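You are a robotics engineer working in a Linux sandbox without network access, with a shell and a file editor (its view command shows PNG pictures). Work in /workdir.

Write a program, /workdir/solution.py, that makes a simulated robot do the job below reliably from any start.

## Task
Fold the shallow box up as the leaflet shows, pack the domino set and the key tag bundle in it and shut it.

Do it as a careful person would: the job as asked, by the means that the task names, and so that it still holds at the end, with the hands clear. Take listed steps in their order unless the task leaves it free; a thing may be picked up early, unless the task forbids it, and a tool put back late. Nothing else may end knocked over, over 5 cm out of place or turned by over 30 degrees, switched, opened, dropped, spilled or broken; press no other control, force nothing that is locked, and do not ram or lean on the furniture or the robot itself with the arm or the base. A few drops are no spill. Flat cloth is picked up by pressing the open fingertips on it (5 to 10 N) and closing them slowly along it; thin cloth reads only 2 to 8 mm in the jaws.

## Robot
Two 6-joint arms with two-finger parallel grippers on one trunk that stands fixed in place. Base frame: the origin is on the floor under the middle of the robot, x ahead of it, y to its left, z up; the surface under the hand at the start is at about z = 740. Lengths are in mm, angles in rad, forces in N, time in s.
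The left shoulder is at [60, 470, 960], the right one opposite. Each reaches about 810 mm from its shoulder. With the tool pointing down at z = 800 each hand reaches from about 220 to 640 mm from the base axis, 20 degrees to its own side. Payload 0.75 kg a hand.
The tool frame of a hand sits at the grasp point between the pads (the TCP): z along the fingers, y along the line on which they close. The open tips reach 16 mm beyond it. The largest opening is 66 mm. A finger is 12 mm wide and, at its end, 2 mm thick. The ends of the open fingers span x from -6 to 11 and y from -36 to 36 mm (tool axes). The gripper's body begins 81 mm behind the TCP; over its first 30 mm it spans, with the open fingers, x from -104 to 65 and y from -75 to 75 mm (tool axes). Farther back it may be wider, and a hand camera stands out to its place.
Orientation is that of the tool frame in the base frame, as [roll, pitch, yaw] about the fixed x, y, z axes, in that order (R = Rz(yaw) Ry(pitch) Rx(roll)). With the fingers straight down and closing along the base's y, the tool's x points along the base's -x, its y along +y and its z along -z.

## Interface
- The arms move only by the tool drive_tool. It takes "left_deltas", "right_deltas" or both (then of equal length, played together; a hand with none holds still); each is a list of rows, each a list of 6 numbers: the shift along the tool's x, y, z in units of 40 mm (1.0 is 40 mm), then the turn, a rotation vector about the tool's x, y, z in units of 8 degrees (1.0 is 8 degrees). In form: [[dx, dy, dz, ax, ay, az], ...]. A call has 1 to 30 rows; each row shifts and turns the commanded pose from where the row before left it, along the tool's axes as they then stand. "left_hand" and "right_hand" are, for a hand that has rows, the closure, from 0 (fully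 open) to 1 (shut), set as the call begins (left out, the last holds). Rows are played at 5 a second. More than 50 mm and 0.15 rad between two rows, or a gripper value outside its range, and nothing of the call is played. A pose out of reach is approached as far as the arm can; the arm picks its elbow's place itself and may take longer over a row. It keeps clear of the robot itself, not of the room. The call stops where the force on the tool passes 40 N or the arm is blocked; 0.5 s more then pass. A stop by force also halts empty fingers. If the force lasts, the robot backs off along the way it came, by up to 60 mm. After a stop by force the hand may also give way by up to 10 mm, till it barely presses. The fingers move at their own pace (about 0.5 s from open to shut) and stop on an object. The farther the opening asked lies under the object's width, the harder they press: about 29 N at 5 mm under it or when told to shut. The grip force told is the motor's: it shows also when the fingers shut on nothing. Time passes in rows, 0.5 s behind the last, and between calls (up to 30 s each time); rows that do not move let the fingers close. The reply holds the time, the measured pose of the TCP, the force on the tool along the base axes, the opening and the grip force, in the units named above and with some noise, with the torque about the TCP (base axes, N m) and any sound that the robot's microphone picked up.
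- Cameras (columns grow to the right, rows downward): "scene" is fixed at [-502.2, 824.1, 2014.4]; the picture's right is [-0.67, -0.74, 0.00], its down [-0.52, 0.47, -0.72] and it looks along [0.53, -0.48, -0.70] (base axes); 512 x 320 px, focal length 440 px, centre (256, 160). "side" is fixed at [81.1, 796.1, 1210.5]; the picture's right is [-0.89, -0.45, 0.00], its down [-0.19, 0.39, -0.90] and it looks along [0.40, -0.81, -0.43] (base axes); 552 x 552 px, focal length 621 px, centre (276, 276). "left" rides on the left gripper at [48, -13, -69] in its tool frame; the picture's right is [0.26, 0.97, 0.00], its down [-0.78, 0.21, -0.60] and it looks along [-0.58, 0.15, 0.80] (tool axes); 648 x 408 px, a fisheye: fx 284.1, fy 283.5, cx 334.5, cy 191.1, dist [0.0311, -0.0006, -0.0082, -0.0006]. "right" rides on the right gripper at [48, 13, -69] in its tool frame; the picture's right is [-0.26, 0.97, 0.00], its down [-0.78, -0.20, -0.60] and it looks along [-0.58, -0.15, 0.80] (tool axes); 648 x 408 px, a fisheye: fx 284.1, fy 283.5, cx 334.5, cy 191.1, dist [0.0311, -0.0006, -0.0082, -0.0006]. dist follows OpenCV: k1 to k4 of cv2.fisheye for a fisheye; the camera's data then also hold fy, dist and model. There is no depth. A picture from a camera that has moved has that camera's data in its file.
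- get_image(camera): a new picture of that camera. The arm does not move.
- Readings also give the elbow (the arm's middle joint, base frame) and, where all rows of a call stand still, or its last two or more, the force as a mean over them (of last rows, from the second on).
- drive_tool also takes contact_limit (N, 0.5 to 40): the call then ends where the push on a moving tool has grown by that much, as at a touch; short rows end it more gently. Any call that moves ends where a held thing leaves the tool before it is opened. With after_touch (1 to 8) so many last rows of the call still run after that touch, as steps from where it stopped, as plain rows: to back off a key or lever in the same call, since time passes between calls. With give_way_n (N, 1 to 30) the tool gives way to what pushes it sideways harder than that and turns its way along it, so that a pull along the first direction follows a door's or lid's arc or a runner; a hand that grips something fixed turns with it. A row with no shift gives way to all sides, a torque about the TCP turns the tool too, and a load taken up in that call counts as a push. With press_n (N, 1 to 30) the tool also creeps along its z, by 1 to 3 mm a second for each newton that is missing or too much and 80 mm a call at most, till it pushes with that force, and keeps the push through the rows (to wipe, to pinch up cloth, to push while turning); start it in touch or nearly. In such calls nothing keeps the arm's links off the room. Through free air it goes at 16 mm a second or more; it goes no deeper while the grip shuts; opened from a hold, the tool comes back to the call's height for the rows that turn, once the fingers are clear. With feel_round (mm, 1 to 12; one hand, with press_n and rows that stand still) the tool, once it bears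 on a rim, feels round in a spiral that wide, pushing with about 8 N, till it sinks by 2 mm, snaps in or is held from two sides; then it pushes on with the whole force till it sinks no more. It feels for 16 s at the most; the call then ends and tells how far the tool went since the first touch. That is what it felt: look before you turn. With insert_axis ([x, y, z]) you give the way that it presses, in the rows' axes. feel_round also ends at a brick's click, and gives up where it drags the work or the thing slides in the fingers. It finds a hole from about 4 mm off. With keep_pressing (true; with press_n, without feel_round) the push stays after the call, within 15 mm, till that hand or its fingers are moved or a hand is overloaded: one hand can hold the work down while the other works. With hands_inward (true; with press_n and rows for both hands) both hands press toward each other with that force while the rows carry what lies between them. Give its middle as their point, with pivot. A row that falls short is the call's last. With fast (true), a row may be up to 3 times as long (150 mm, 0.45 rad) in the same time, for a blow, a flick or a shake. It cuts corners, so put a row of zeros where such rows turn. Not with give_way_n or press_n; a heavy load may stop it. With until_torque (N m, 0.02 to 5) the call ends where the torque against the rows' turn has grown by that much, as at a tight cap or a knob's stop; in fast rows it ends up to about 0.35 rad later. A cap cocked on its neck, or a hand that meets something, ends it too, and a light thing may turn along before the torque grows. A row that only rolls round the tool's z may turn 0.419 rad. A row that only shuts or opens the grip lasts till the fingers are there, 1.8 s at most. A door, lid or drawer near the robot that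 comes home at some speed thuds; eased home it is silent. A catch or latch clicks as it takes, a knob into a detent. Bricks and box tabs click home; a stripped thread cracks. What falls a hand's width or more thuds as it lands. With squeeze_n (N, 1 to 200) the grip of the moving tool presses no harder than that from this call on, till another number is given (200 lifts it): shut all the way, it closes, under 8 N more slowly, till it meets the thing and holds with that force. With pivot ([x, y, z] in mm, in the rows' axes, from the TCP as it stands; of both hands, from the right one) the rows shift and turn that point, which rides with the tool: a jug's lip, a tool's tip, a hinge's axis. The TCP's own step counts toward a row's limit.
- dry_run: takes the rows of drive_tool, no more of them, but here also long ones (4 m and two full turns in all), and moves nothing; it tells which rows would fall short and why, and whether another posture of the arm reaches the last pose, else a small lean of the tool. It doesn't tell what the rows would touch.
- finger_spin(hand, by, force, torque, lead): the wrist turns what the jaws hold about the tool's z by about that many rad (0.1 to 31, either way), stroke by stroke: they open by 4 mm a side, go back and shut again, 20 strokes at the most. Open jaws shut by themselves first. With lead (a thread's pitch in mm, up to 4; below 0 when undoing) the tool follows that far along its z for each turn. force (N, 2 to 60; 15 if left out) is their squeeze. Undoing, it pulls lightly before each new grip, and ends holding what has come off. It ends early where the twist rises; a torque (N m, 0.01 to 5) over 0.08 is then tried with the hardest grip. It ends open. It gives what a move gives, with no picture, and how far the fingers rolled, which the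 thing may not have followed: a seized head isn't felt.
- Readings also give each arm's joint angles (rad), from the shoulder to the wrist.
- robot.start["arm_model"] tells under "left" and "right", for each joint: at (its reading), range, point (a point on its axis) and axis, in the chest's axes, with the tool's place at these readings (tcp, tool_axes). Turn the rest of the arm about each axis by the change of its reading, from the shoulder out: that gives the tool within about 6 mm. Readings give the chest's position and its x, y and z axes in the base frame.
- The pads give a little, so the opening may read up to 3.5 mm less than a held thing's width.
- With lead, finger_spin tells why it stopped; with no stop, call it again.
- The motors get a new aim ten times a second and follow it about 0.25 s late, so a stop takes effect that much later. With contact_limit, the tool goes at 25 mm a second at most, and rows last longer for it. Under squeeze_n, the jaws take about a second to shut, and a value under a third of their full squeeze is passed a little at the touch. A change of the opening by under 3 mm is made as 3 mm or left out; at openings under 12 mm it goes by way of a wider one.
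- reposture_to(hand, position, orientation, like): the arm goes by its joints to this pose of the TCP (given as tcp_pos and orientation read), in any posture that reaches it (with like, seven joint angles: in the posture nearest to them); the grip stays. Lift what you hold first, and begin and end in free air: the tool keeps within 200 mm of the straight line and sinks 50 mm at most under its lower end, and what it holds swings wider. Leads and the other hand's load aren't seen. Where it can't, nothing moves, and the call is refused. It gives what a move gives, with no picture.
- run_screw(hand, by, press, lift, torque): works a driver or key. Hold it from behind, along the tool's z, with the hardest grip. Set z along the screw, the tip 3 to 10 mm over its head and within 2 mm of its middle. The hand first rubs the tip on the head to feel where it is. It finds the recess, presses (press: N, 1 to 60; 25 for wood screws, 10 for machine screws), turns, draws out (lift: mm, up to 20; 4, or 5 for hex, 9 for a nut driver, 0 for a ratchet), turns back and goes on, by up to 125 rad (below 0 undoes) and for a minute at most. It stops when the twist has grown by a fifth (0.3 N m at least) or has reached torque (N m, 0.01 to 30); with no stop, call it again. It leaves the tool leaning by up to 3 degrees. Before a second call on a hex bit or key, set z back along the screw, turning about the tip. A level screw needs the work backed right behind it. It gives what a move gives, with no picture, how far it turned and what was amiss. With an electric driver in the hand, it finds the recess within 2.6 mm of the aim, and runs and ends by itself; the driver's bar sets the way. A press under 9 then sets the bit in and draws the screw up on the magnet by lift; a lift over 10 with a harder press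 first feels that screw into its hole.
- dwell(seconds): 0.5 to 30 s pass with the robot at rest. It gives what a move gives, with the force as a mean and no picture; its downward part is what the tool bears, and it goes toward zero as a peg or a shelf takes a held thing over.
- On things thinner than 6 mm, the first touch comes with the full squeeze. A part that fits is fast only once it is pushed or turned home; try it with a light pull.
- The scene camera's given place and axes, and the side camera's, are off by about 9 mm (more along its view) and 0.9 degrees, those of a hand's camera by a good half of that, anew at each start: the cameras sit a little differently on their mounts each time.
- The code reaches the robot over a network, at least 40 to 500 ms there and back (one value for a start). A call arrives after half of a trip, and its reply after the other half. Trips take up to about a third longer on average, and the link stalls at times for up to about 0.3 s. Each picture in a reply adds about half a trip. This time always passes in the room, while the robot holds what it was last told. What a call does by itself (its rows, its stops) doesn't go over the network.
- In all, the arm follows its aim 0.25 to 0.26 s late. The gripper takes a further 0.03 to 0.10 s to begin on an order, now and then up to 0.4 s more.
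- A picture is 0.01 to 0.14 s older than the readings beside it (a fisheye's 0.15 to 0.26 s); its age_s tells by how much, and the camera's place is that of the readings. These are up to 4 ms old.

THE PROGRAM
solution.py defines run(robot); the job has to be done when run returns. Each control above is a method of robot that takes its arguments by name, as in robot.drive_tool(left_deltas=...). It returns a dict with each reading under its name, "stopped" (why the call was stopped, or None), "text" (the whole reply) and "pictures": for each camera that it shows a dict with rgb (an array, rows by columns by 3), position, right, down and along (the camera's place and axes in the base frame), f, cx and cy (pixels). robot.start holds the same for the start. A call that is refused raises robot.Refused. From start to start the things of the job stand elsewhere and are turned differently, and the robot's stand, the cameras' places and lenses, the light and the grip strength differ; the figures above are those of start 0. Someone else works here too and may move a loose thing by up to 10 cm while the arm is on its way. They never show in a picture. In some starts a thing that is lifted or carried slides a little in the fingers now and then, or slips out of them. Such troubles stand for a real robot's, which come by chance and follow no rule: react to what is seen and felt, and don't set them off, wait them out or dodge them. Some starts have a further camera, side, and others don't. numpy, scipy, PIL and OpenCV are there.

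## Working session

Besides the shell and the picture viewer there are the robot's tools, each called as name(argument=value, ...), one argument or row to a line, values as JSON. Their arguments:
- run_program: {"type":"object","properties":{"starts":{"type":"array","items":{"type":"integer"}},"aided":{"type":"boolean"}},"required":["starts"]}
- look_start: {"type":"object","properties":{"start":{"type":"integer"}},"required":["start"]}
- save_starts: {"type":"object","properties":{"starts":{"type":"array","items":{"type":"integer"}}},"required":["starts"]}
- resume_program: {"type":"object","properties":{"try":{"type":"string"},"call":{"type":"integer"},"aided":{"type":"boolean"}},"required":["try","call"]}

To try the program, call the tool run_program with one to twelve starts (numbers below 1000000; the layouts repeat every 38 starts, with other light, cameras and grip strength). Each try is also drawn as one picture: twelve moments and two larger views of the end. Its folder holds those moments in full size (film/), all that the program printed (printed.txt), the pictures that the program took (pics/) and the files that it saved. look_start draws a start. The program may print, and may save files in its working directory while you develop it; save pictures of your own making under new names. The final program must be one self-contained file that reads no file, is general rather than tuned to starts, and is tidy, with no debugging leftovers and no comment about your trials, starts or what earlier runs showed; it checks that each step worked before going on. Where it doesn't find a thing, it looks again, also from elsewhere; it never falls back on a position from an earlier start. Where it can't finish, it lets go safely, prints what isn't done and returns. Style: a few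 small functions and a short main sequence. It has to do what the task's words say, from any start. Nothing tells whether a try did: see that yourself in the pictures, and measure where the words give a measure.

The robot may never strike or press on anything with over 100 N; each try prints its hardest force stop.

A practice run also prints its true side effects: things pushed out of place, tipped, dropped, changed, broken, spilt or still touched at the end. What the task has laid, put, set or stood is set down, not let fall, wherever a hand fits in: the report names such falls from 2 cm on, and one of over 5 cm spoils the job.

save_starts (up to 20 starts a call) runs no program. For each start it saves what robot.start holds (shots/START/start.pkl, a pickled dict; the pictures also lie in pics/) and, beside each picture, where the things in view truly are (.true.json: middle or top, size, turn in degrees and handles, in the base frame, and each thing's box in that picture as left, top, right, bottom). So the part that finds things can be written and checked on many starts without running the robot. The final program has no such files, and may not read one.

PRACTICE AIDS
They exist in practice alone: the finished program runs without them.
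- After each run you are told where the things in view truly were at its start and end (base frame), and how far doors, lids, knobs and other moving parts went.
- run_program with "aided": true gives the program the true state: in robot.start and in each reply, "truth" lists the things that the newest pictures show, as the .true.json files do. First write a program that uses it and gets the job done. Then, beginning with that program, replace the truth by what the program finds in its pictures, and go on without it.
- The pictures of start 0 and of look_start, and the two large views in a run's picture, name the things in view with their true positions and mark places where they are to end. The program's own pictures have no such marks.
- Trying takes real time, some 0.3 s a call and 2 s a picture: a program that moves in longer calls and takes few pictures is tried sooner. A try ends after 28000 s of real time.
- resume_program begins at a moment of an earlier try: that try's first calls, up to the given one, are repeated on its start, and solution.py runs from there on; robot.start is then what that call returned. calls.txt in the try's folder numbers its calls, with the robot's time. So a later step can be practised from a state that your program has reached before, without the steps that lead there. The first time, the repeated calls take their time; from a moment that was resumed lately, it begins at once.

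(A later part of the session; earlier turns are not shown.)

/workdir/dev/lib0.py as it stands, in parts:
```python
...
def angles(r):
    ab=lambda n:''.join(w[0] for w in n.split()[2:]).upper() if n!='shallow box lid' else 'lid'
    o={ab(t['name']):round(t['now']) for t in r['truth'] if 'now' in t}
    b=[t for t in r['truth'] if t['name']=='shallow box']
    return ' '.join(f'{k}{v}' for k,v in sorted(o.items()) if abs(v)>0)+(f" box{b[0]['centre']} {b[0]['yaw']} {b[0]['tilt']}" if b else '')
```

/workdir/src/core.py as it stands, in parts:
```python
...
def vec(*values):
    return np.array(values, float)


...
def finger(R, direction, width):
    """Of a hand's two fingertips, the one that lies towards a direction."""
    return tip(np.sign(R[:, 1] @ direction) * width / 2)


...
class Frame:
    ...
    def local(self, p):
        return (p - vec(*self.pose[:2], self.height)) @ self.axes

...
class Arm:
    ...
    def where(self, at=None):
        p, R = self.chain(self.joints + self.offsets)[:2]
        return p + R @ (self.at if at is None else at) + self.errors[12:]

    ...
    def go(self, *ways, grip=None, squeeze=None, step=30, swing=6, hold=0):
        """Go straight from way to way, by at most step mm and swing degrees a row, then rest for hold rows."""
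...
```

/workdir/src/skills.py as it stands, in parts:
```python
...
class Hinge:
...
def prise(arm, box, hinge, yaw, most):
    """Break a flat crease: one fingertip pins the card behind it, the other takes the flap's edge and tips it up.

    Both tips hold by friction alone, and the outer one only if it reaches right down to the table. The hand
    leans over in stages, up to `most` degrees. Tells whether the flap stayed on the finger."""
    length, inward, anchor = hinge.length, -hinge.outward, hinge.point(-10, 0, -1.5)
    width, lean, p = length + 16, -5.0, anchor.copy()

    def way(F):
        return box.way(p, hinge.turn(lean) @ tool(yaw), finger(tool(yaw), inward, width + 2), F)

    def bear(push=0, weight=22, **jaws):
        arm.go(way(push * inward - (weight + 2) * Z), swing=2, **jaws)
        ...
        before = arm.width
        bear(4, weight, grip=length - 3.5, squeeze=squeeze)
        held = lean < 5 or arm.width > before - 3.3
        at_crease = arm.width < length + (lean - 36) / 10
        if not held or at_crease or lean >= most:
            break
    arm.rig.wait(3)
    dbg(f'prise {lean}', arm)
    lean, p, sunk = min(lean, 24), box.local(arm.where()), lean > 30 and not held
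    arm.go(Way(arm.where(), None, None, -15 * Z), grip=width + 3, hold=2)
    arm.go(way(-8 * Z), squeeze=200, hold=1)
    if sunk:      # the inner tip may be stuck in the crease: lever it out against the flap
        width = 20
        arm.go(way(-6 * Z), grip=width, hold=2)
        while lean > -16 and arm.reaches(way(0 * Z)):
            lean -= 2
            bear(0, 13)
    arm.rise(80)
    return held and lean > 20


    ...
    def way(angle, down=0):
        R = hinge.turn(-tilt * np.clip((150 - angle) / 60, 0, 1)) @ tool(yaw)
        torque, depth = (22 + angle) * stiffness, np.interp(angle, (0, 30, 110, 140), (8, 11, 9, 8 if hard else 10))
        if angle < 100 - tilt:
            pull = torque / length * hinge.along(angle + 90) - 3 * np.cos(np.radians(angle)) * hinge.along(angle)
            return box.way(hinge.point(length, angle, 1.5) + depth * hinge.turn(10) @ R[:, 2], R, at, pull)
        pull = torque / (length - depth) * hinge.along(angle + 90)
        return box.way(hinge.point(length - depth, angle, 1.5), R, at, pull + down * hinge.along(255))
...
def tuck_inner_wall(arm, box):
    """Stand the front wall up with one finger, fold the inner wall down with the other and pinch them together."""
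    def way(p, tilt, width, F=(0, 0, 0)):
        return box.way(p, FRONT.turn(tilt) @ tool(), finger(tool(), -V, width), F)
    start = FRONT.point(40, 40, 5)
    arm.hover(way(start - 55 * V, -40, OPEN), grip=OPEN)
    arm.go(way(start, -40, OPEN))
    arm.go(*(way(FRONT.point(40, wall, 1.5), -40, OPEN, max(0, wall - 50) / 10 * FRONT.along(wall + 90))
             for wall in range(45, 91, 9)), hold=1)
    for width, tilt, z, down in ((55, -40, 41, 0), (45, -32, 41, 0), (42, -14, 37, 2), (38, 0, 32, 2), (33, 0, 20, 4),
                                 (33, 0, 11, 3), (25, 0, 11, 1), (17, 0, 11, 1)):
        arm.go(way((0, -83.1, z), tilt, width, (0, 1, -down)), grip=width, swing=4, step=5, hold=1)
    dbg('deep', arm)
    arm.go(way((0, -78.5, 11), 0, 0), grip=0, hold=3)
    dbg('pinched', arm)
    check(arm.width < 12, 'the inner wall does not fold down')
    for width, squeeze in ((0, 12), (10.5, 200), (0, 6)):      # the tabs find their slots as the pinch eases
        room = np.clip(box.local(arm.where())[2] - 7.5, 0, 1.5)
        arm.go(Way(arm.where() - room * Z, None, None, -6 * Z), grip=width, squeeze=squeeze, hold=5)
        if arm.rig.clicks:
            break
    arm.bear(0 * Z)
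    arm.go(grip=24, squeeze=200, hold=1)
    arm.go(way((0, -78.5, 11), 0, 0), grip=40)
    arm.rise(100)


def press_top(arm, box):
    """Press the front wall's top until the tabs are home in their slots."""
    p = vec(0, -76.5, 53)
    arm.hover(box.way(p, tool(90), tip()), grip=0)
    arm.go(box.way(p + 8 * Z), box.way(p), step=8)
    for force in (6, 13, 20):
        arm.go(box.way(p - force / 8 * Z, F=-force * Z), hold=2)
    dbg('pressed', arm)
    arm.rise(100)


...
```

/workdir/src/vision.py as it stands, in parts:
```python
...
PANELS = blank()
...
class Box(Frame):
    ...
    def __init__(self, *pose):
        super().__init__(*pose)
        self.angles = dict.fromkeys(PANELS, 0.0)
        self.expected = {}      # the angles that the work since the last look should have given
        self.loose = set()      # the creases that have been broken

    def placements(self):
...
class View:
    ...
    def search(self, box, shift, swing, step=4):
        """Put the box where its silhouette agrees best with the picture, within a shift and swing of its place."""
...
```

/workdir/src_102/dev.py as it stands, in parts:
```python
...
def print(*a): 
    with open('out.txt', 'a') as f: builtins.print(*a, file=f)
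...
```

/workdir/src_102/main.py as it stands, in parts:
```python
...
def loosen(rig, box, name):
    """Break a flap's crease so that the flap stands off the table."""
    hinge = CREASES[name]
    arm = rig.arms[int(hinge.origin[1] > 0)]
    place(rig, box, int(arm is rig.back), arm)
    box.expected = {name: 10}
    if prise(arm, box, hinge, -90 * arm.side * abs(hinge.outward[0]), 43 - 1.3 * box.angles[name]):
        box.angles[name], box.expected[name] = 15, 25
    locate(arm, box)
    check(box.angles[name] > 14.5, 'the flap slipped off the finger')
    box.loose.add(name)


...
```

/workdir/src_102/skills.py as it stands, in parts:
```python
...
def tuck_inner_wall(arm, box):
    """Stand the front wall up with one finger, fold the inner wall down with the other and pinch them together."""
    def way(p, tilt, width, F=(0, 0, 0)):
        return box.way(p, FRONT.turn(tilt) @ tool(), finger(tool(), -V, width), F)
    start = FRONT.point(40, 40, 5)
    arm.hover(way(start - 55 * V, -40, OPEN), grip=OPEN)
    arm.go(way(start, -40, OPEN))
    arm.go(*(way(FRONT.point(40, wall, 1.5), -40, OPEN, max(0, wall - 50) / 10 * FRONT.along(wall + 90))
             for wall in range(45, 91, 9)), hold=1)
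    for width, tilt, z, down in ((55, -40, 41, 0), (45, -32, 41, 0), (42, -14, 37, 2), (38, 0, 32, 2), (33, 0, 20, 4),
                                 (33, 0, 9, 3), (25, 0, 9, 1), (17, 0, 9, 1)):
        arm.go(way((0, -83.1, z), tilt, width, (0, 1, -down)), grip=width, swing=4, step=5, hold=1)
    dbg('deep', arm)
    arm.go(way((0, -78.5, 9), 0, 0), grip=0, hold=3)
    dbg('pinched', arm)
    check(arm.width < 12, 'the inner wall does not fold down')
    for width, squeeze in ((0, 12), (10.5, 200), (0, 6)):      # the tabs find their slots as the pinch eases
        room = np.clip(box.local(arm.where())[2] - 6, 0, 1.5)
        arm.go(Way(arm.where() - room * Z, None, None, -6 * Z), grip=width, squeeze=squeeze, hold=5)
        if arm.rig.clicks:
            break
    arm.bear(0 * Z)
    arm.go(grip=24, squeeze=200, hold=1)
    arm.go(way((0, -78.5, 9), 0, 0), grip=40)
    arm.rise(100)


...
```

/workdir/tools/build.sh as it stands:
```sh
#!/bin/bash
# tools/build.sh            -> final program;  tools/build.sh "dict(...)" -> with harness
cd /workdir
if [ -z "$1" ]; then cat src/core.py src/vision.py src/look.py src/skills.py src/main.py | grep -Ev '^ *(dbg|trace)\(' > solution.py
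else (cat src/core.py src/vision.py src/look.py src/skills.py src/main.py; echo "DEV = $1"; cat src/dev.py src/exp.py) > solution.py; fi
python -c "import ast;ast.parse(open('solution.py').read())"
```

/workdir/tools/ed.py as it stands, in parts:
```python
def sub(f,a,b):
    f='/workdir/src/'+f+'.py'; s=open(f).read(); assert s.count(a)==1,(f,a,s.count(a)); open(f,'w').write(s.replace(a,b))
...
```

```bash
cd /workdir; awk '/== 3 /,/== 4 /' runs/105_start2036/out.txt | grep -v "^loosen\|RETRY" | cut -c1-220 | head -9; echo;  awk '/== 11 /,0' runs/105_start2036/out.txt | grep -v "^loosen\|RETRY" | cut -c1-220 | head -16; grep "^cal\|^edge" runs/105_start2036/out.txt; echo; awk '/== 10 /,/== 11/' runs/105_start2035/out.txt | grep -v "^lock" | cut -c1-150
```

```text
== 3 loosen s- 221
w24 F[8,0,16] e[5,-1] w17 F[-5,4,17] e[3,-1] 258 at [440.4 -143.4 0.3] | d[0.9 0.1 0.4] 
9.0/27 11.2/16 31 29 29 29 29 29 30 8.7/19 b9.6 | 8.4/27 7.9/27 7.6/26 7.0/28 6.5/26 4.8/25 0.3/25 285 prise 38 r[-68,-60,1] e[-1,-1,-2] F[-6,3,25] w50  LS48
-8 -6 -5 -7 -7 -6 -6 -3 -4 -2 -5 -4 -13 -14 -14 -12 -13 -9 -10 -10 314 at [442.3 -141.3 1.5] s-=11 | d[-0.2 -0.8 0.6] LS19
3.7/24 4.8/25 27 29 28 25 26 27 28 0.9/16 b10.5 | -3.0/26 -3.6/26 345 prise 9 r[-63,-60,4] e[3,-1,2] F[-5,1,28] w46  LS47
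353 at [447.5 -139.6 2.1] s-=11 | d[-0 -1 0.3] LS25
w22 F[5,5,12] e[4,4] 380 at [438.7 -148.9 1.3] | d[0.2 -0.4 0.4] 
-0.2/20 0.9/26 25 25 24 25 25 27 23 -3.0/18 b8.9 | -4.4/29 401 prise 3 r[-67,-57,4] e[1,0,3] F[-7,-1,31] w45  LS41
409 at [442.6 -148.5 1.7] s-=11 | d[0 0.1 -0.2] LS25

== 11 loosen w+ 762
w24 F[10,0,16] e[3,0] w15 F[-1,-8,18] e[-2,1] 802 at [452.8 -52.9 -3.3] | d[-0.7 0.7 -0.2] 
w24 F[10,1,15] e[4,-1] w22 F[7,4,13] e[2,3] 837 at [446.2 -54.6 -1.1] | d[-0.4 -0.1 0] 
w21 F[6,1,13] e[2,2] 857 at [435.5 -54.1 -1.7] | d[-0.1 0.5 0.4] 
-20 -26 -22 -28 11 36 10.2/15 13.9/21 2 2 -25 8.8/23 b7.2 | 8.0/17 7.7/20 7.4/21 6.9/22 6.3/22 5.5/24 2.4/19 0.4/18 888 prise 45 l[62,235,0] e[-3,-1,1] F[9,-2,20] w42  RLW52
896 at [432.3 -52.7 -1.3] w+=27 | d[-0.3 0.9 -0.2] RLW27
== 12 loosen w- 896
6.9/22 8.0/24 23 25 25 27 23 25 25 6.6/16 b9.0 | 6.3/26 6.0/27 5.5/29 5.2/28 4.6/27 3.5/27 -0.7/25 929 prise 38 l[-65,234,1] e[-2,0,0] F[-8,-3,25] w41  LLW48
-6 -10 -6 -7 -8 -9 -5 -3 -6 -4 -2 -2 -16 -16 -9 -12 -9 -10 -10 -9 958 at [431.4 -55.8 -2.3] w-=10 | d[-0.1 0.7 -0.2] LLW19
2.7/19 4.1/21 21 24 26 21 25 25 27 0.1/14 b9.3 | -3.2/27 -3.8/27 989 prise 9 l[-61,237,2] e[2,0,2] F[-7,0,28] w38  LLW47
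997 at [434.6 -58.7 -2.2] w-=10 | d[-1 -0.1 -0.1] LLW25
4.6/24 5.5/25 23 23 23 23 23 25 25 2.4/18 b8.8 | -2.4/24 -2.7/25 -3.2/24 1030 prise 14 l[-60,236,2] e[3,0,1] F[-4,-1,26] w38  LLW58
1038 at [436.6 -59.7 -2.5] w-=10 | d[0.1 0.9 0.6] LLW32
-1.8/20 0.4/25 19 21 18 20 20 20 21 -5.2/16 b7.9 | -3.2/27 -3.5/27 1070 prise 9 l[-65,236,3] e[-1,-1,2] F[-8,-1,29] w38  LLW48
1078 at [438 -60.9 -3] w-=10 | d[0.5 0.7 0.1] LLW32
w24 F[9,0,15] e[5,-1] w15 F[-6,-5,18] e[0,0] 1120 at [447.2 -52.7 -0.9] | d[-0.4 0.8 0.3] 
cal 12 of 16 miss 0.26 0.46 [477.5 -69.7 -2] [-0.1 -0.2 -0.2 1 0.3 1.7] [-0.8 0 -0.3 1.1 1.6 -3.3]
cal 18 of 16 miss 0.34 0.53 [476.6 -69.5 -2.1] [0.1 -0.3 -0.1 0.9 0.5 2.1] [-0.7 0.1 -0.3 1.1 1.7 -3.5]
edge 356.0 flip 1.0

== 10 lock_front 456
471 STOP in row 2 (right hand): the held thing left the tool; the comma
475 deep r[1,-81,12] e[1,2,1] F[5,4,1] w20  FW89 IW77 LFE90 RFE90 WT87
477 pinched r[1,-74,12] e[1,4,1] F[4,6,0] w17  IW98 WT74
478 RETRY the inner wall does not fold down r[1,-74,12] e[1,4,1] F[4,6,0] w17 l[1,63,5] e[-1,3,-1] F[1,-1,27] w0  IW106 WT70
488 at [404.3 -93.6 -0.8] front=93 top=86 inner=90 | d[-1 -0.9 0.2] IW108
507 deep r[-4,-81,10] e[-4,2,-1] F[2,2,-1] w17  
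509 pinched r[-4,-73,11] e[-4,6,0] F[3,5,0] w8  IW110
512 heard: click, click
517 tucked  IW99 WT80
524 pressed r[0,-76,53] e[0,0,2] F[-1,0,26] w0  
530 at [404.3 -90 -0.5] front=93 top=85 inner=90 | d[0.1 -1.3 -0.6] 
== 11 loosen w+ 530
```

```bash
cd /workdir; cat > tools/prises2.py <<'E'
import glob,re,sys,pickle
rows=[]
for d in sorted(sum((glob.glob(f'runs/{n}_start*') for n in sys.argv[1:]),[])):
    L=open(d+'/out.txt').read().split('\n'); true={}; step=None
    for i,l in enumerate(L):
        if l.startswith('== '): step=l.split()[3] if len(l.split())>4 else ''
        m=re.search(r'b([\d.-]+) \| (.*?)(\d+) prise (\d+) .*w\d+ +(.*)',l)
        if m:
            gaps=[float(g.split('/')[0]) for g in m[2].split()]; g0=float(re.findall(r'(-?[\d.]+)/\d+ b',l)[0])
            big={k:int(v) for k,v in re.findall(r'([A-Za-z]+)(-?\d+)',m[5]) if k in ('LS','RS','IW','LLW','RLW','LF')}
            nxt=next((x for x in L[i+1:] if ' at [' in x),'')
            seen=re.search(r'\] \S+=(-?\d+) \|',nxt); after={k:int(v) for k,v in re.findall(r'([A-Za-z]+)(-?\d+)',nxt.split('] ')[-1])}
            key=max(big,key=big.get) if big else None
            held=int(m[4])<5 or gaps[-1]>([g0]+gaps)[-2]-3.3
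            rows.append((held,int(m[4]),d[5:].replace('_start','/'),step,g0,gaps[-2:],big.get(key),after.get(key),seen and int(seen[1]),true.get(step,0)))
            if key: true[step]=after.get(key,big[key])
from collections import defaultdict
G=defaultdict(list)
for r in rows: G[(r[9]>3,r[0],r[1])].append(r)
for k in sorted(G): print('again' if k[0] else 'first','held' if k[1] else 'pop ',k[2],len(G[k]),' '.join(f'{r[9]}>'*k[0]+f'{r[7]}' +(f'({r[3]}~{r[8]})' if r[7] is not None and r[8] is not None and abs(r[7]-r[8])>5 and not (k[1] and not k[0]) else '') for r in sorted(G[k],key=lambda r:r[7] or 0)[:22]))
E
python tools/prises2.py 099 100 103 105
```

```text
first pop  14 1 None
first pop  19 3 None None None
first pop  24 6 None None None None None None
first pop  30 10 None None None None None None None None None None
first pop  38 10 7 7 8 8 9 10 10 12 19(s-~11) 19(w-~10)
first pop  45 8 9 9 9 13(w-~7) 17 17 17 22
first held 3 5 None 0 0 0 0
first held 9 1 None
first held 19 1 19
first held 24 2 9 21
first held 30 4 12 12 13 25
first held 38 17 14 16 18 18 18 19 19 19 19 19 19 19 20 20 20 27 28
first held 45 127 18 19 19 19 19 20 20 20 20 20 20 20 20 20 21 21 21 21 21 21 21 21
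again held 3 5 11>12 25>25(s-~11) 26>26(s-~13) 26>26(s-~16) 32>32(w-~11)
again held 9 5 19>25(s-~11) 19>25(w-~10) 25>26(s-~13) 32>32(w-~10) 32>32(w-~10)
again held 14 1 25>32(w-~10)
again held 24 1 17>22
again held 30 10 12>18 9>19 9>20 10>21 10>22 12>22 10>23 10>24 11>24 17>28
again held 38 20 9>22 4>23 6>24 5>24 6>24 6>24 6>25 6>25 7>25 8>26 9>26 10>26 7>26 9>26 8>28 7>28 9>28 13>29 11>29 12>30
again held 45 5 5>29 6>30 9>31 9>32 12>32
```

```bash
cd /workdir; cat >> tools/prises2.py <<'E'
print()
for lean in (9,14,19,24,30,38,45):
    R=[r for r in rows if r[1]==lean and r[9]<=14]
    up=[r for r in R if (r[6] or 0)>lean-3 or (r[7] or 0)>=14]; dn=[r for r in R if r not in up]
    f=lambda R:' '.join(f'{r[5][0]:.0f}>{r[5][-1]:.1f}:{r[7]}' for r in sorted(R,key=lambda r:r[5][-1])[:9])
    print(lean,'UP',len(up),f(up)); print('   DOWN',len(dn),' '.join(f'{r[5][0]:.0f}>{r[5][-1]:.1f}' for r in sorted(dn,key=lambda r:-r[5][-1])[:12]))
E
python tools/prises2.py 099 100 103 105 | tail -14
```

```text
9 UP 0 
   DOWN 1 -2>-4.7
14 UP 0 
   DOWN 1 5>-4.2
19 UP 1 0>-1.2:19
   DOWN 3 7>-1.8 5>-4.3 5>-4.6
24 UP 2 -2>-1.9:21 -1>-1.5:9
   DOWN 6 6>-1.6 2>-1.8 4>-4.6 4>-4.8 4>-5.1 5>-5.3
30 UP 13 -1>-0.9:12 -0>-0.8:21 -0>-0.8:20 -0>-0.8:25 -0>-0.7:22 -0>-0.7:13 -0>-0.5:12 2>1.5:19 2>1.9:18
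   DOWN 10 2>-1.8 3>-1.9 4>-3.9 5>-4.9 5>-5.2 3>-5.5 3>-5.6 7>-5.7 3>-5.8 4>-6.6
38 UP 39 -0>-1.5:26 1>-1.5:29 1>-0.8:18 0>-0.7:18 0>-0.7:18 4>-0.7:19 0>-0.6:26 1>-0.5:30 0>-0.5:19
   DOWN 8 4>-1.0 3>-1.5 3>-1.8 7>-4.4 4>-5.0 4>-5.9 4>-5.9 4>-6.0
45 UP 138 0>-3.2:17 0>-2.2:22 1>-2.0:23 1>-1.9:23 1>-1.8:23 0>-1.7:23 2>-1.3:9 2>-1.3:9 -0>-1.2:24
   DOWN 2 3>-5.0 0>-5.9
```

```bash
cd /workdir; python - <<'E'
exec(open('tools/ed.py').read())
sub('skills','''leans over in stages, up to `most` degrees. Tells whether the flap stayed on the finger."""''','''leans over in stages, up to `most` degrees. Tells how far it got, and whether the flap stayed on the finger."""''')
sub('skills','''    lean, p, sunk = min(lean, 24), box.local(arm.where()), lean > 30 and not held
''','''    reached, lean, p = lean, min(lean, 24), box.local(arm.where())
''')
sub('skills','''    if sunk:      # the inner tip may be stuck in the crease: lever it out against the flap''','''    if reached > 30 and not held:      # the inner tip may be stuck in the crease: lever it out against the flap''')
sub('skills','''    return held and lean > 20
''','''    return reached, held
''')
sub('main','''    """Break a flap's crease so that the flap stands off the table."""''','''    """Break a flap's crease so that the flap stands off the table.

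    A flap that hangs over the table's edge hardly shows its angle; then what the fingers felt decides."""''')
sub('main','''    box.expected = {name: 10}
    if prise(arm, box, hinge, -90 * arm.side * abs(hinge.outward[0]), 43 - 1.3 * box.angles[name]):
        box.angles[name], box.expected[name] = 15, 25
''','''    box.expected = {name: 10}
    lean, held = prise(arm, box, hinge, -90 * arm.side * abs(hinge.outward[0]), 43 - 1.3 * box.angles[name])
    box.prised[name] += lean
    box.expected[name] = max(box.angles[name], lean / 4)
    if held and box.prised[name] >= 38:
        box.angles[name], box.expected[name] = 15, 25
''')
sub('vision','''        self.loose = set()      # the creases that have been broken
''','''        self.prised = dict.fromkeys(PANELS, 0)      # how far each flap has been tipped up, all tries added
        self.loose = set()      # the creases that have been broken
''')
sub('skills','''(33, 0, 11, 3), (25, 0, 11, 1), (17, 0, 11, 1)):''','''(33, 0, 9, 3), (25, 0, 9, 1), (17, 0, 9, 1)):''')
sub('skills','''    arm.go(way((0, -78.5, 11), 0, 0), grip=0, hold=3)''','''    arm.go(way((0, -78.5, 11.5), 0, 0), grip=0, hold=3)      # the inner wall rises as it comes upright''')
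sub('skills','''    p = vec(0, -76.5, 53)
''','''    p = vec(0, -74, 53)
''')
E
sed -i 's/^        self.expected = {}      # the angles/        self.expected = {}                          # the angles/; s/^        self.loose = set()      # the creases/        self.loose = set()                          # the creases/' src/vision.py; sed -n '/^class Box/,/def placements/p' src/vision.py
tools/build.sh "dict(tries=8)"; rm -rf src_106; cp -r src src_106
```

```text
class Box(Frame):
    """Where the box lies and how far each of its creases is folded."""

    def __init__(self, *pose):
        super().__init__(*pose)
        self.angles = dict.fromkeys(PANELS, 0.0)
        self.expected = {}                          # the angles that the work since the last look should have given
        self.prised = dict.fromkeys(PANELS, 0)      # how far each flap has been tipped up, all tries added
        self.loose = set()                          # the creases that have been broken

    def placements(self):
```

```bash
cd /workdir; ls; cat tools/build.sh; wc -l src/*.py; tail -5 solution.py
```

```text
dev
pics
runs
shots
solution.py
src
src_061
src_066
src_068
src_070
src_077
src_082
src_086
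src_098
src_102
src_106
start0
tools
v
#!/bin/bash
# tools/build.sh            -> final program;  tools/build.sh "dict(...)" -> with harness
cd /workdir
if [ -z "$1" ]; then cat src/core.py src/vision.py src/look.py src/skills.py src/main.py | grep -Ev '^ *(dbg|trace)\(' > solution.py
else (cat src/core.py src/vision.py src/look.py src/skills.py src/main.py; echo "DEV = $1"; cat src/dev.py src/exp.py) > solution.py; fi
python -c "import ast;ast.parse(open('solution.py').read())"
  322 src/core.py
   91 src/dev.py
    3 src/exp.py
  141 src/look.py
  295 src/main.py
  354 src/skills.py
  276 src/vision.py
 1482 total
    except Exception: print(traceback.format_exc()[-700:])
    finally: pickle.dump(dict(log=spy.log, start=spy.start0, mirror=rig.mirror), open('log.pkl', 'wb')); print('real', round(time.time() - t0)); builtins.print(''.join(open('out.txt').readlines()[-3:])[-250:])

def experiment(rig, box):
    pass
```

```bash
cd /workdir; cat src/core.py src/look.py
```

```text
"""Fold a mailer box up from its flat blank, pack two things in it and shut it.

Lengths are in mm, angles in degrees (joints in rad), forces in N. The box's frame has u across it, v towards
the lid and z up from the table. All is planned with the lid on the robot's left; where it lies on the right,
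the world is mirrored and the hands swap roles.
"""
from collections import namedtuple
from contextlib import suppress
from itertools import product

import cv2
import numpy as np
from scipy.spatial.transform import Rotation

TABLE = 740.0
U, V, Z = np.eye(3)


class Failed(Exception):
    """A step did not work."""


def check(condition, trouble):
    if not condition:
        raise Failed(trouble)


# ---------------------------------------------------------------- geometry

def vec(*values):
    return np.array(values, float)


def turn(axis, degrees=1.0):
    return cv2.Rodrigues(np.radians(degrees) * np.asarray(axis, float))[0]


def rotvec(R):
    return Rotation.from_matrix(R).as_rotvec()


def unit(v):
    return v / np.maximum(np.linalg.norm(v, axis=-1, keepdims=True), 1e-9)


def tool(yaw=0, tilt=0, towards=0):
    """Fingers down, closing along v turned by yaw, then tilted to point towards a heading."""
    return turn(turn(Z, towards) @ -V, tilt) @ turn(Z, yaw) @ np.diag([-1.0, 1.0, -1.0])


def tip(y=0.0):
    """A fingertip in tool axes, y from the middle of the jaws."""
    return vec(2.5, y, 16)


def finger(R, direction, width):
    """Of a hand's two fingertips, the one that lies towards a direction."""
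    return tip(np.sign(R[:, 1] @ direction) * width / 2)


# The point `at` of the tool goes to p with orientation R and pushes with F. None keeps the last R or at.
Way = namedtuple('Way', 'p R at F')


class Frame:
    """A place on the table, or on a floor that lies on it."""

    def __init__(self, x=0.0, y=0.0, yaw=0.0, floor=0.0):
        self.pose, self.height = vec(x, y, yaw), TABLE + floor

    @classmethod
    def through(cls, point, place, yaw):
        """The frame with a yaw that has one of its points at a place."""
        return cls(*(place - turn(Z, yaw) @ point)[:2], yaw)

    @property
    def axes(self):
        return turn(Z, self.pose[2])

    def world(self, p):
        return np.asarray(p, float) @ self.axes.T + [*self.pose[:2], self.height]

    def local(self, p):
        return (p - vec(*self.pose[:2], self.height)) @ self.axes

    def way(self, p, R=None, at=None, F=(0, 0, 0)):
        return Way(self.world(p), None if R is None else self.axes @ R, at, self.axes @ F)


# ---------------------------------------------------------------- arms

UPPER_ARM, FOREARM, HAND, ELBOW_BEND = 305.9, 300.0, 199.8, 0.1974
LOWEST, HIGHEST = vec(-3.05, -1.81, 0.035, -3.05, -1.83, -3.05), vec(3.05, 1.22, 3.1, 3.05, 2.19, 3.05)
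STIFFNESS = vec(46, 300, 280, 25, 200, 15) * 1000      # N mm per rad
FRICTION = vec(2.6, 12.8, 6.5, 3.5, 3.8, 2) / 1000     # rad that a joint trails its command
FLANGE = np.array([[0, 0, 1.0], [0, 1, 0], [-1, 0, 0]])
OPEN = 66


def spin(axis, rad):
    return cv2.Rodrigues(rad * axis)[0]


class Arm:
    """One arm. It plans in true joint angles and makes up for their offsets, sag, friction and give."""

    def __init__(self, rig, side):
        self.rig, self.side = rig, side
        self.name = 'left' if side * rig.mirror[1] > 0 else 'right'
        self.shoulder = vec(60, 470 * side, 960)
        self.errors = np.zeros(15)      # joint offsets, the camera's shift and turn on its mount, the shoulder's shift
        start, M = rig.robot.start, rig.mirror
        R = Rotation.from_euler('xyz', start[self.name + '_orientation']).as_matrix()
        camera = start['pictures'][self.name]
        self.mount = (M * ((np.array(camera['position']) - start[self.name + '_tcp_pos']) @ R),
                      M[:, None] * (R.T @ np.array([camera['right'], camera['down'], camera['along']]).T))
        self.at = tip()
        self.resync()
        self.sent = self.holding(self.aim)

    def chain(self, q):
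        """The tool's position and orientation, and a point on each joint's axis with its direction."""
        s, R = -self.side, spin(Z, -self.side * q[0])
        elbow = self.shoulder + R @ spin(V, q[1] + ELBOW_BEND) @ Z * UPPER_ARM
        fore = R @ spin(V, q[1] + q[2] - np.pi / 2) @ spin(U, s * q[3])
        wrist, hand = elbow + fore[:, 0] * FOREARM, fore @ spin(V, q[4]) @ spin(U, s * q[5])
        axes = [s * Z, R[:, 1], R[:, 1], s * fore[:, 0], fore[:, 1], s * hand[:, 0]]
        points = [self.shoulder, self.shoulder, elbow, wrist, wrist, wrist]
        return wrist + hand[:, 0] * HAND, hand @ FLANGE, np.array(points), np.array(axes)

    def solve(self, p, R):
        """The joint angles for a tool pose, or None."""
        s, w = -self.side, p - R[:, 2] * HAND - self.shoulder - self.errors[12:]
        d = np.linalg.norm(w)
        if not 150 < d < UPPER_ARM + FOREARM - 2:
            return None
        q0 = s * np.arctan2(w[1], w[0])
        q1 = np.arccos(w[2] / d) - np.arccos((UPPER_ARM ** 2 + d * d - FOREARM ** 2) / (2 * UPPER_ARM * d)) - ELBOW_BEND
        q2 = np.arccos((d * d - UPPER_ARM ** 2 - FOREARM ** 2) / (2 * UPPER_ARM * FOREARM)) + ELBOW_BEND
        M = (spin(Z, s * q0) @ spin(V, q1 + q2 - np.pi / 2)).T @ R @ FLANGE.T
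        q = vec(q0, q1, q2, s * np.arctan2(M[1, 0], -M[2, 0]), np.arccos(np.clip(M[0, 0], -1, 1)),
                s * np.arctan2(M[0, 1], M[0, 2]))
        return q if np.all((LOWEST < q - self.offsets) & (q - self.offsets < HIGHEST)) else None

    def sag(self, q):
        """What the command must exceed the joint angles by to carry the arm's weight."""
        _, R, points, axes = self.chain(q)
        masses = [(0.75, points[3] + R[:, 2] * 90), (0.7, points[2:4].mean(0)), (0.8, points[1:3].mean(0))]
        shoulder, elbow = (sum(m * np.cross(p - points[j], Z) @ axes[j] for m, p in masses[:4 - j]) for j in (1, 2))
        return vec(0, 31.4 * shoulder, 21.6 * elbow, 0, 0, 0) / 1e6

    @property
    def other(self):
        return self.rig.arms[self.side < 0]

    @property
    def offsets(self):
        return np.radians(self.errors[:6])

    @property
    def joints(self):
        return np.delete(self.rig.reading[self.name + '_joint angles'], 2)

    @property
    def width(self):
        return self.rig.reading[self.name + '_width']

    @property
    def force(self):
        return self.rig.mirror * self.rig.reading[self.name + '_force']

    @property
    def torque(self):
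        return 1000 * self.rig.axial * self.rig.reading[self.name + '_ft_torque']

    def target(self, at=None):
        return self.goal[0] + self.goal[1] @ (self.at if at is None else at)

    def where(self, at=None):
        p, R = self.chain(self.joints + self.offsets)[:2]
        return p + R @ (self.at if at is None else at) + self.errors[12:]

    def camera(self, joints):
        p, R = self.chain(joints + self.offsets)[:2]
        return p + R @ (self.mount[0] + self.errors[6:9]) + self.errors[12:], R @ turn(self.errors[9:12]) @ self.mount[1]

    def resync(self, q=None):
        """Plan on from the joint angles q, else from where the arm stands."""
        self.aim = self.joints + self.offsets if q is None else q
        p, R = self.chain(self.aim)[:2]
        self.goal, self.push, self.slack = (p + self.errors[12:], R), np.zeros(3), np.zeros(6)

    def holding(self, q):
        """The commanded pose that keeps the arm at the joint angles q."""
        return self.chain(q - self.offsets + self.sag(q))[:2]

    def reaches(self, way):
        p = way.p - way.R @ way.at
        return all(self.solve(p + margin * unit(p - self.shoulder), way.R) is not None for margin in (0, 12))

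    def jump(self, way):
        """Go through free air by the joints."""
        q, M = self.solve(way.p - way.R @ way.at, way.R), self.rig.mirror
        check(q is not None, f'the {self.name} hand cannot reach {way.p.round()}')
        p, R = self.holding(q)
        angles = Rotation.from_matrix(M[:, None] * R * M).as_euler('xyz')
        stop = self.rig.call('reposture_to', hand=self.name, position=(M * p).tolist(), orientation=angles.tolist(),
                             like=np.insert(q - self.offsets, 2, 0).tolist())
        check(not stop, stop)
        self.at, self.sent = way.at, (p, R)
        self.resync(q)

    def command(self, point, R, push):
        """The pose to send so that the tool's point comes there and pushes that hard."""
        q = self.solve(point - R @ self.at, R)
        check(q is not None and abs(q - self.aim).max() < 0.8, f'the {self.name} hand cannot reach {point.round()}')
        _, _, points, axes = self.chain(q)
        aim = q + np.cross(axes, point - points) @ push / STIFFNESS
        self.slack, self.aim = np.clip(self.slack + (aim - self.aim) / 0.002, -1, 1), aim
        return self.chain(aim - self.offsets + self.sag(q) + self.slack * FRICTION)[:2]

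    def go(self, *ways, grip=None, squeeze=None, step=30, swing=6, hold=0):
        """Go straight from way to way, by at most step mm and swing degrees a row, then rest for hold rows."""
        poses = []
        for way in ways:
            (p, R), self.at = self.goal, self.at if way.at is None else way.at
            start, twist = p + R @ self.at, np.zeros(3) if way.R is None else rotvec(R.T @ way.R)
            n = int(max(np.linalg.norm(way.p - start) / step, np.degrees(np.linalg.norm(twist)) / swing) * 0.999) + 1
            poses += [self.command(start + f * (way.p - start), R @ spin(twist, f), self.push + f * (way.F - self.push))
                      for f in np.arange(1, n + 1) / n]
            R = R @ spin(twist, 1)
            self.goal, self.push = (way.p - R @ self.at, R), way.F
        options = {} if grip is None else {self.name + '_hand': float(np.clip(1 - grip / OPEN, 0, 1))}
        if squeeze:
            options['squeeze_n'] = squeeze
        poses = poses or [self.sent]
        self.play(poses + poses[-1:] * hold, options)

    def play(self, poses, options):
        """Send poses as rows. Card that slips off the fingers stops a call; then both arms take up their aims again."""
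        while poses:
            rows, done, M, A, other = [], [], self.rig.mirror, self.rig.axial, self.other.sent
            for (p0, R0), (p1, R1) in zip([self.sent] + poses, poses):
                shift, twist = (p1 - p0) @ R0, rotvec(R0.T @ R1)
                n = int(max(np.linalg.norm(shift) / 48, np.linalg.norm(twist) / 0.145)) + 1
                if len(rows) + n > 30:
                    break
                rows += [[*M * (shift @ spin(twist, i / n)) / 40 / n, *A * np.degrees(twist) / 8 / n] for i in range(n)]
                done.append(len(rows))
            stop = self.rig.call('drive_tool', **{self.name + '_deltas': np.array(rows).tolist()}, **options)
            if not stop:
                self.sent, poses = poses[len(done) - 1], poses[len(done):]
                continue
            check('left the tool' in stop, stop)
            poses = poses[min(np.searchsorted(done, int(stop.split()[3])), len(done) - 1):]
            self.other.play([other], {})

    def bear(self, F):
        """Push with F from where the fingertip has come to rest, so that no error of place adds to the force."""
        self.go(Way(self.where(), None, None, F), hold=1)

    def press(self, way, force):
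        """Feel down for the card at a way's point and bear on it."""
        self.go(way._replace(p=way.p + 10 * Z))
        for height in range(4, -13, -2):
            self.go(way._replace(p=way.p + height * Z))
            if self.force[2] > 12 or self.where()[2] > self.target()[2] + 5:
                return self.bear(-force * Z)
        raise Failed('the card is not where it was expected')

    def lower(self, way, distance):
        """Feel down the last stretch to a way's point. Tells how far over it the hand comes to rest."""
        for above in range(distance, -1, -4):
            self.go(way._replace(p=way.p + above * Z))
            if self.force[2] > 9 and self.where()[2] > self.target()[2] + 2.5:
                break
        return self.where()[2] - way.p[2]

    def rise(self, height):
        """Ease off and go straight up to a height over the table."""
        p = self.target()
        if p[2] < TABLE + height - 1 or self.push.any():
            self.go(*(Way(vec(*p[:2], z), None, None, np.zeros(3)) for z in (p[2], max(p[2], TABLE + height))))

    def hover(self, way, grip, height=90):
        """Go over a way's point through free air, and set the jaws there."""
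        self.rise(min(height, 110))
        self.jump(Way(vec(*way.p[:2], TABLE + height), way.R, way.at, np.zeros(3)))
        self.go(grip=grip, squeeze=200)


class Rig:
    """The robot, seen as it is or in a mirror. One arm works at the box's front and one at its back."""

    def __init__(self, robot):
        self.robot, self.reading, self.clicks = robot, robot.start, 0
        self.edge, self.views = 380, []      # x of the table's front edge, and the pictures that map the table
        self.things = {}                     # where the things to be packed were last seen
        self.face(1)

    def face(self, sign):
        self.mirror, self.axial = vec(1, sign, 1), vec(sign, 1, sign)
        self.front, self.back = self.arms = Arm(self, -1), Arm(self, 1)

    def over_table(self, points):
        """Which points lie over the part of the table that is worked on."""
        return (points[..., 0] > self.edge + 4) & (points[..., 0] < 610) & (abs(points[..., 1]) < 480)

    def call(self, control, **arguments):
        try:
            self.reading = getattr(self.robot, control)(**arguments)
        except self.robot.Refused as refusal:
            return f'refused: {refusal}'
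        self.clicks += sum(line.count('click') for line in self.reading['text'].split('\n') if line.startswith('heard'))
        for arm in self.arms if self.reading['stopped'] else ():
            arm.sent = arm.holding(arm.joints + arm.offsets)
        return self.reading['stopped']

    def wait(self, seconds):
        self.call('dwell', seconds=seconds)


# ---------------------------------------------------------------- finding things

WORLD, GRASP = Frame(), tool(0, 10)
LYING = [0, 1, 2], [0, 2, 1]      # a thing's length, width and height when it lies flat and on its side


def rest(*arms):
    """Take hands out of the way, the upper one first, each high over its own end of the table."""
    for arm in sorted(arms, key=lambda arm: -arm.target()[2]):
        way = WORLD.way((310, 400 * arm.side, 250), tool(), tip())
        if np.linalg.norm(arm.target(way.at) - way.p) > 1:
            arm.rise(120)
            try:
                arm.jump(way)
            except Failed:      # the other hand is too near for a move by the joints
                arm.go(Way(arm.target() + 100 * unit(way.p - arm.target()), None, None, np.zeros(3)))
                arm.jump(way)


def vantage(arm, target, R, distance):
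    """The hand's place from which its camera sees a point clear of the fingers."""
    return Way(target - R @ (distance * vec(-0.3, 0.1 * arm.side, 0.95)), R, arm.mount[0], np.zeros(3))


def look_from(arm, way):
    arm.jump(way)
    return View.take(arm)


def find_blank(rig):
    """Find the blank roughly, and mirror the world if its lid lies on the right."""
    for arm in rig.arms:
        arm.go(grip=0, squeeze=200)
        rest(arm)
    for side, y in ((0, -40), (1, 40), (0, -200), (1, 200)):
        arm, box = rig.arms[side], Box(450, 0, 0)
        view = look_from(arm, WORLD.way((290, y, 290), tool(), tip()))
        rest(arm)
        view.search(box, 400, 180)
        if align(view, box):
            if abs(box.pose[2]) > 90:
                rig.face(-rig.mirror[1])
                box.pose = vec(box.pose[0], -box.pose[1], (-box.pose[2]) % 360 - 180)
            return box
    raise Failed('the blank was not found')


def survey(rig):
    """Calibrate both arms and their cameras on the flat blank, and map the table."""
    postures = ((0, 0, 0), (0, 35, -90), (-80, 0, 0), (-80, 35, 90), (0, 35, 90), (40, 40, 20), (90, 35, 0),
                (90, 0, 0), (90, 25, 180), (165, 20, 0))
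    for distance in (250, 280, 230):
        box, matches, rig.views = find_blank(rig), [], []
        for arm in rig.arms:
            s, target = -arm.side, box.world((0, 70 + 160 * arm.side, 0))
            target[0] = np.clip(target[0], 400, 440)
            ways = [vantage(arm, target, tool(s * yaw, tilt, s * towards), distance) for yaw, tilt, towards in postures]
            views = [look_from(arm, way) for way in ways if arm.reaches(way)]
            matches += filter(None, (align(view, box) for view in views))
            rest(arm)
            rig.views += [*views, View.take(arm)]
        if matches:
            calibrate(rig, box, matches)
            matches = [(view, *match[:2]) for view in rig.views if len((match := view.match(box, 6))[1]) > 30]
        if all(sum(view.arm is arm for view, _, _ in matches) >= 6 for arm in rig.arms):
            if calibrate(rig, box, matches).max() < 1.2:
                rig.edge = ROOM.points()[(table_map(rig).sum(1) > 60).argmax(), 0, 0]
                for arm in rig.arms:
                    arm.resync()
                return box
    raise Failed('the cameras could not be calibrated on the blank')


def table_map(rig):
    return np.any([view.sample(view.table, ROOM.points()) > 0.9 for view in rig.views], 0)


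def locate(arm, box):
    """Measure where the box lies, and how far the creases that have been worked are folded."""
    pose, before = box.pose, box.angles
    v = -50 if arm is arm.rig.front else 235
    for u, shift, z in ((-60, 0, 140), (-70, 40, 220), (-30, -30, 180)):
        arm.hover(box.way((u, v + shift * arm.side, 0), tool(), tip()), OPEN, z)
        view = View.take(arm)
        for moved in (False, True):
            box.pose, box.angles = pose.copy(), dict(before)
            if moved:
                view.search(box, 130, 40)
            view.scan(box)
            if view.fit(box):
                box.expected = {}
                return
        box.pose, box.angles = pose, before
    raise Failed('the box was not found as expected')


def arm_for(rig, place):
    return rig.arms[int(place.pose[1] > 0)]


def grasp_tool(arm, place):
    """The hand's orientation for taking a thing across its width, leaning outward if the thing lies far off."""
    heading = np.degrees(np.arctan2(*(place.world(0 * Z) - arm.shoulder)[1::-1])) - place.pose[2]
    choices = [turn(turn(Z, heading) @ -V, tilt) @ GRASP for tilt in range(0, 41, 4)]
    return next((R for R in choices if all(arm.reaches(place.way(z * Z, R, tip())) for z in (12, 110))), choices[-1])


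def look_down(arm, place, distance):
    """Look at a place between the open fingers."""
    R = grasp_tool(arm, place)
    p = 26 * Z - R @ vec(-0.3 * distance, 0, distance)
    arm.hover(place.way(p, R, tip()), OPEN, p[2])
    return View.take(arm)


def close_in(rig, box, name, place, distances):
    """Look at a place and follow the thing that shows there until it lies whole under the hand."""
    arm = arm_for(rig, place)
    with suppress(Failed):
        for distance in distances:
            last, (u, v, _) = place, box.local(place.world(0 * Z))
            view, floor = look_down(arm, place, distance), CARD * (abs(u) < 110 and -80 < v < 285)
            found = [view.find(name, THINGS[name][order], floor) for order in LYING]
            place, whole = max(found, key=lambda result: result[1])
            if not place or arm_for(rig, place) is not arm:
                break
            if whole and distance < 200 and np.linalg.norm((place.pose - last.pose)[:2]) < 25:
                return place
    rest(arm)
    return None


def find_thing(rig, box, name):
    """Look for a thing where it was last seen, then all over the table. The hand ends up over it."""
    spots = [Frame(x, y * side) for x, y in ((460, 380), (600, 330), (580, 500), (430, 180)) for side in (-1, 1)]
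    for spot in filter(None, [rig.things.get(name), *spots]):
        if place := close_in(rig, box, name, spot, (210, 90, 90, 130, 90)[spot not in spots:]):
            rig.things[name] = place
            return place
    raise Failed(f'the {name} was not found')
```

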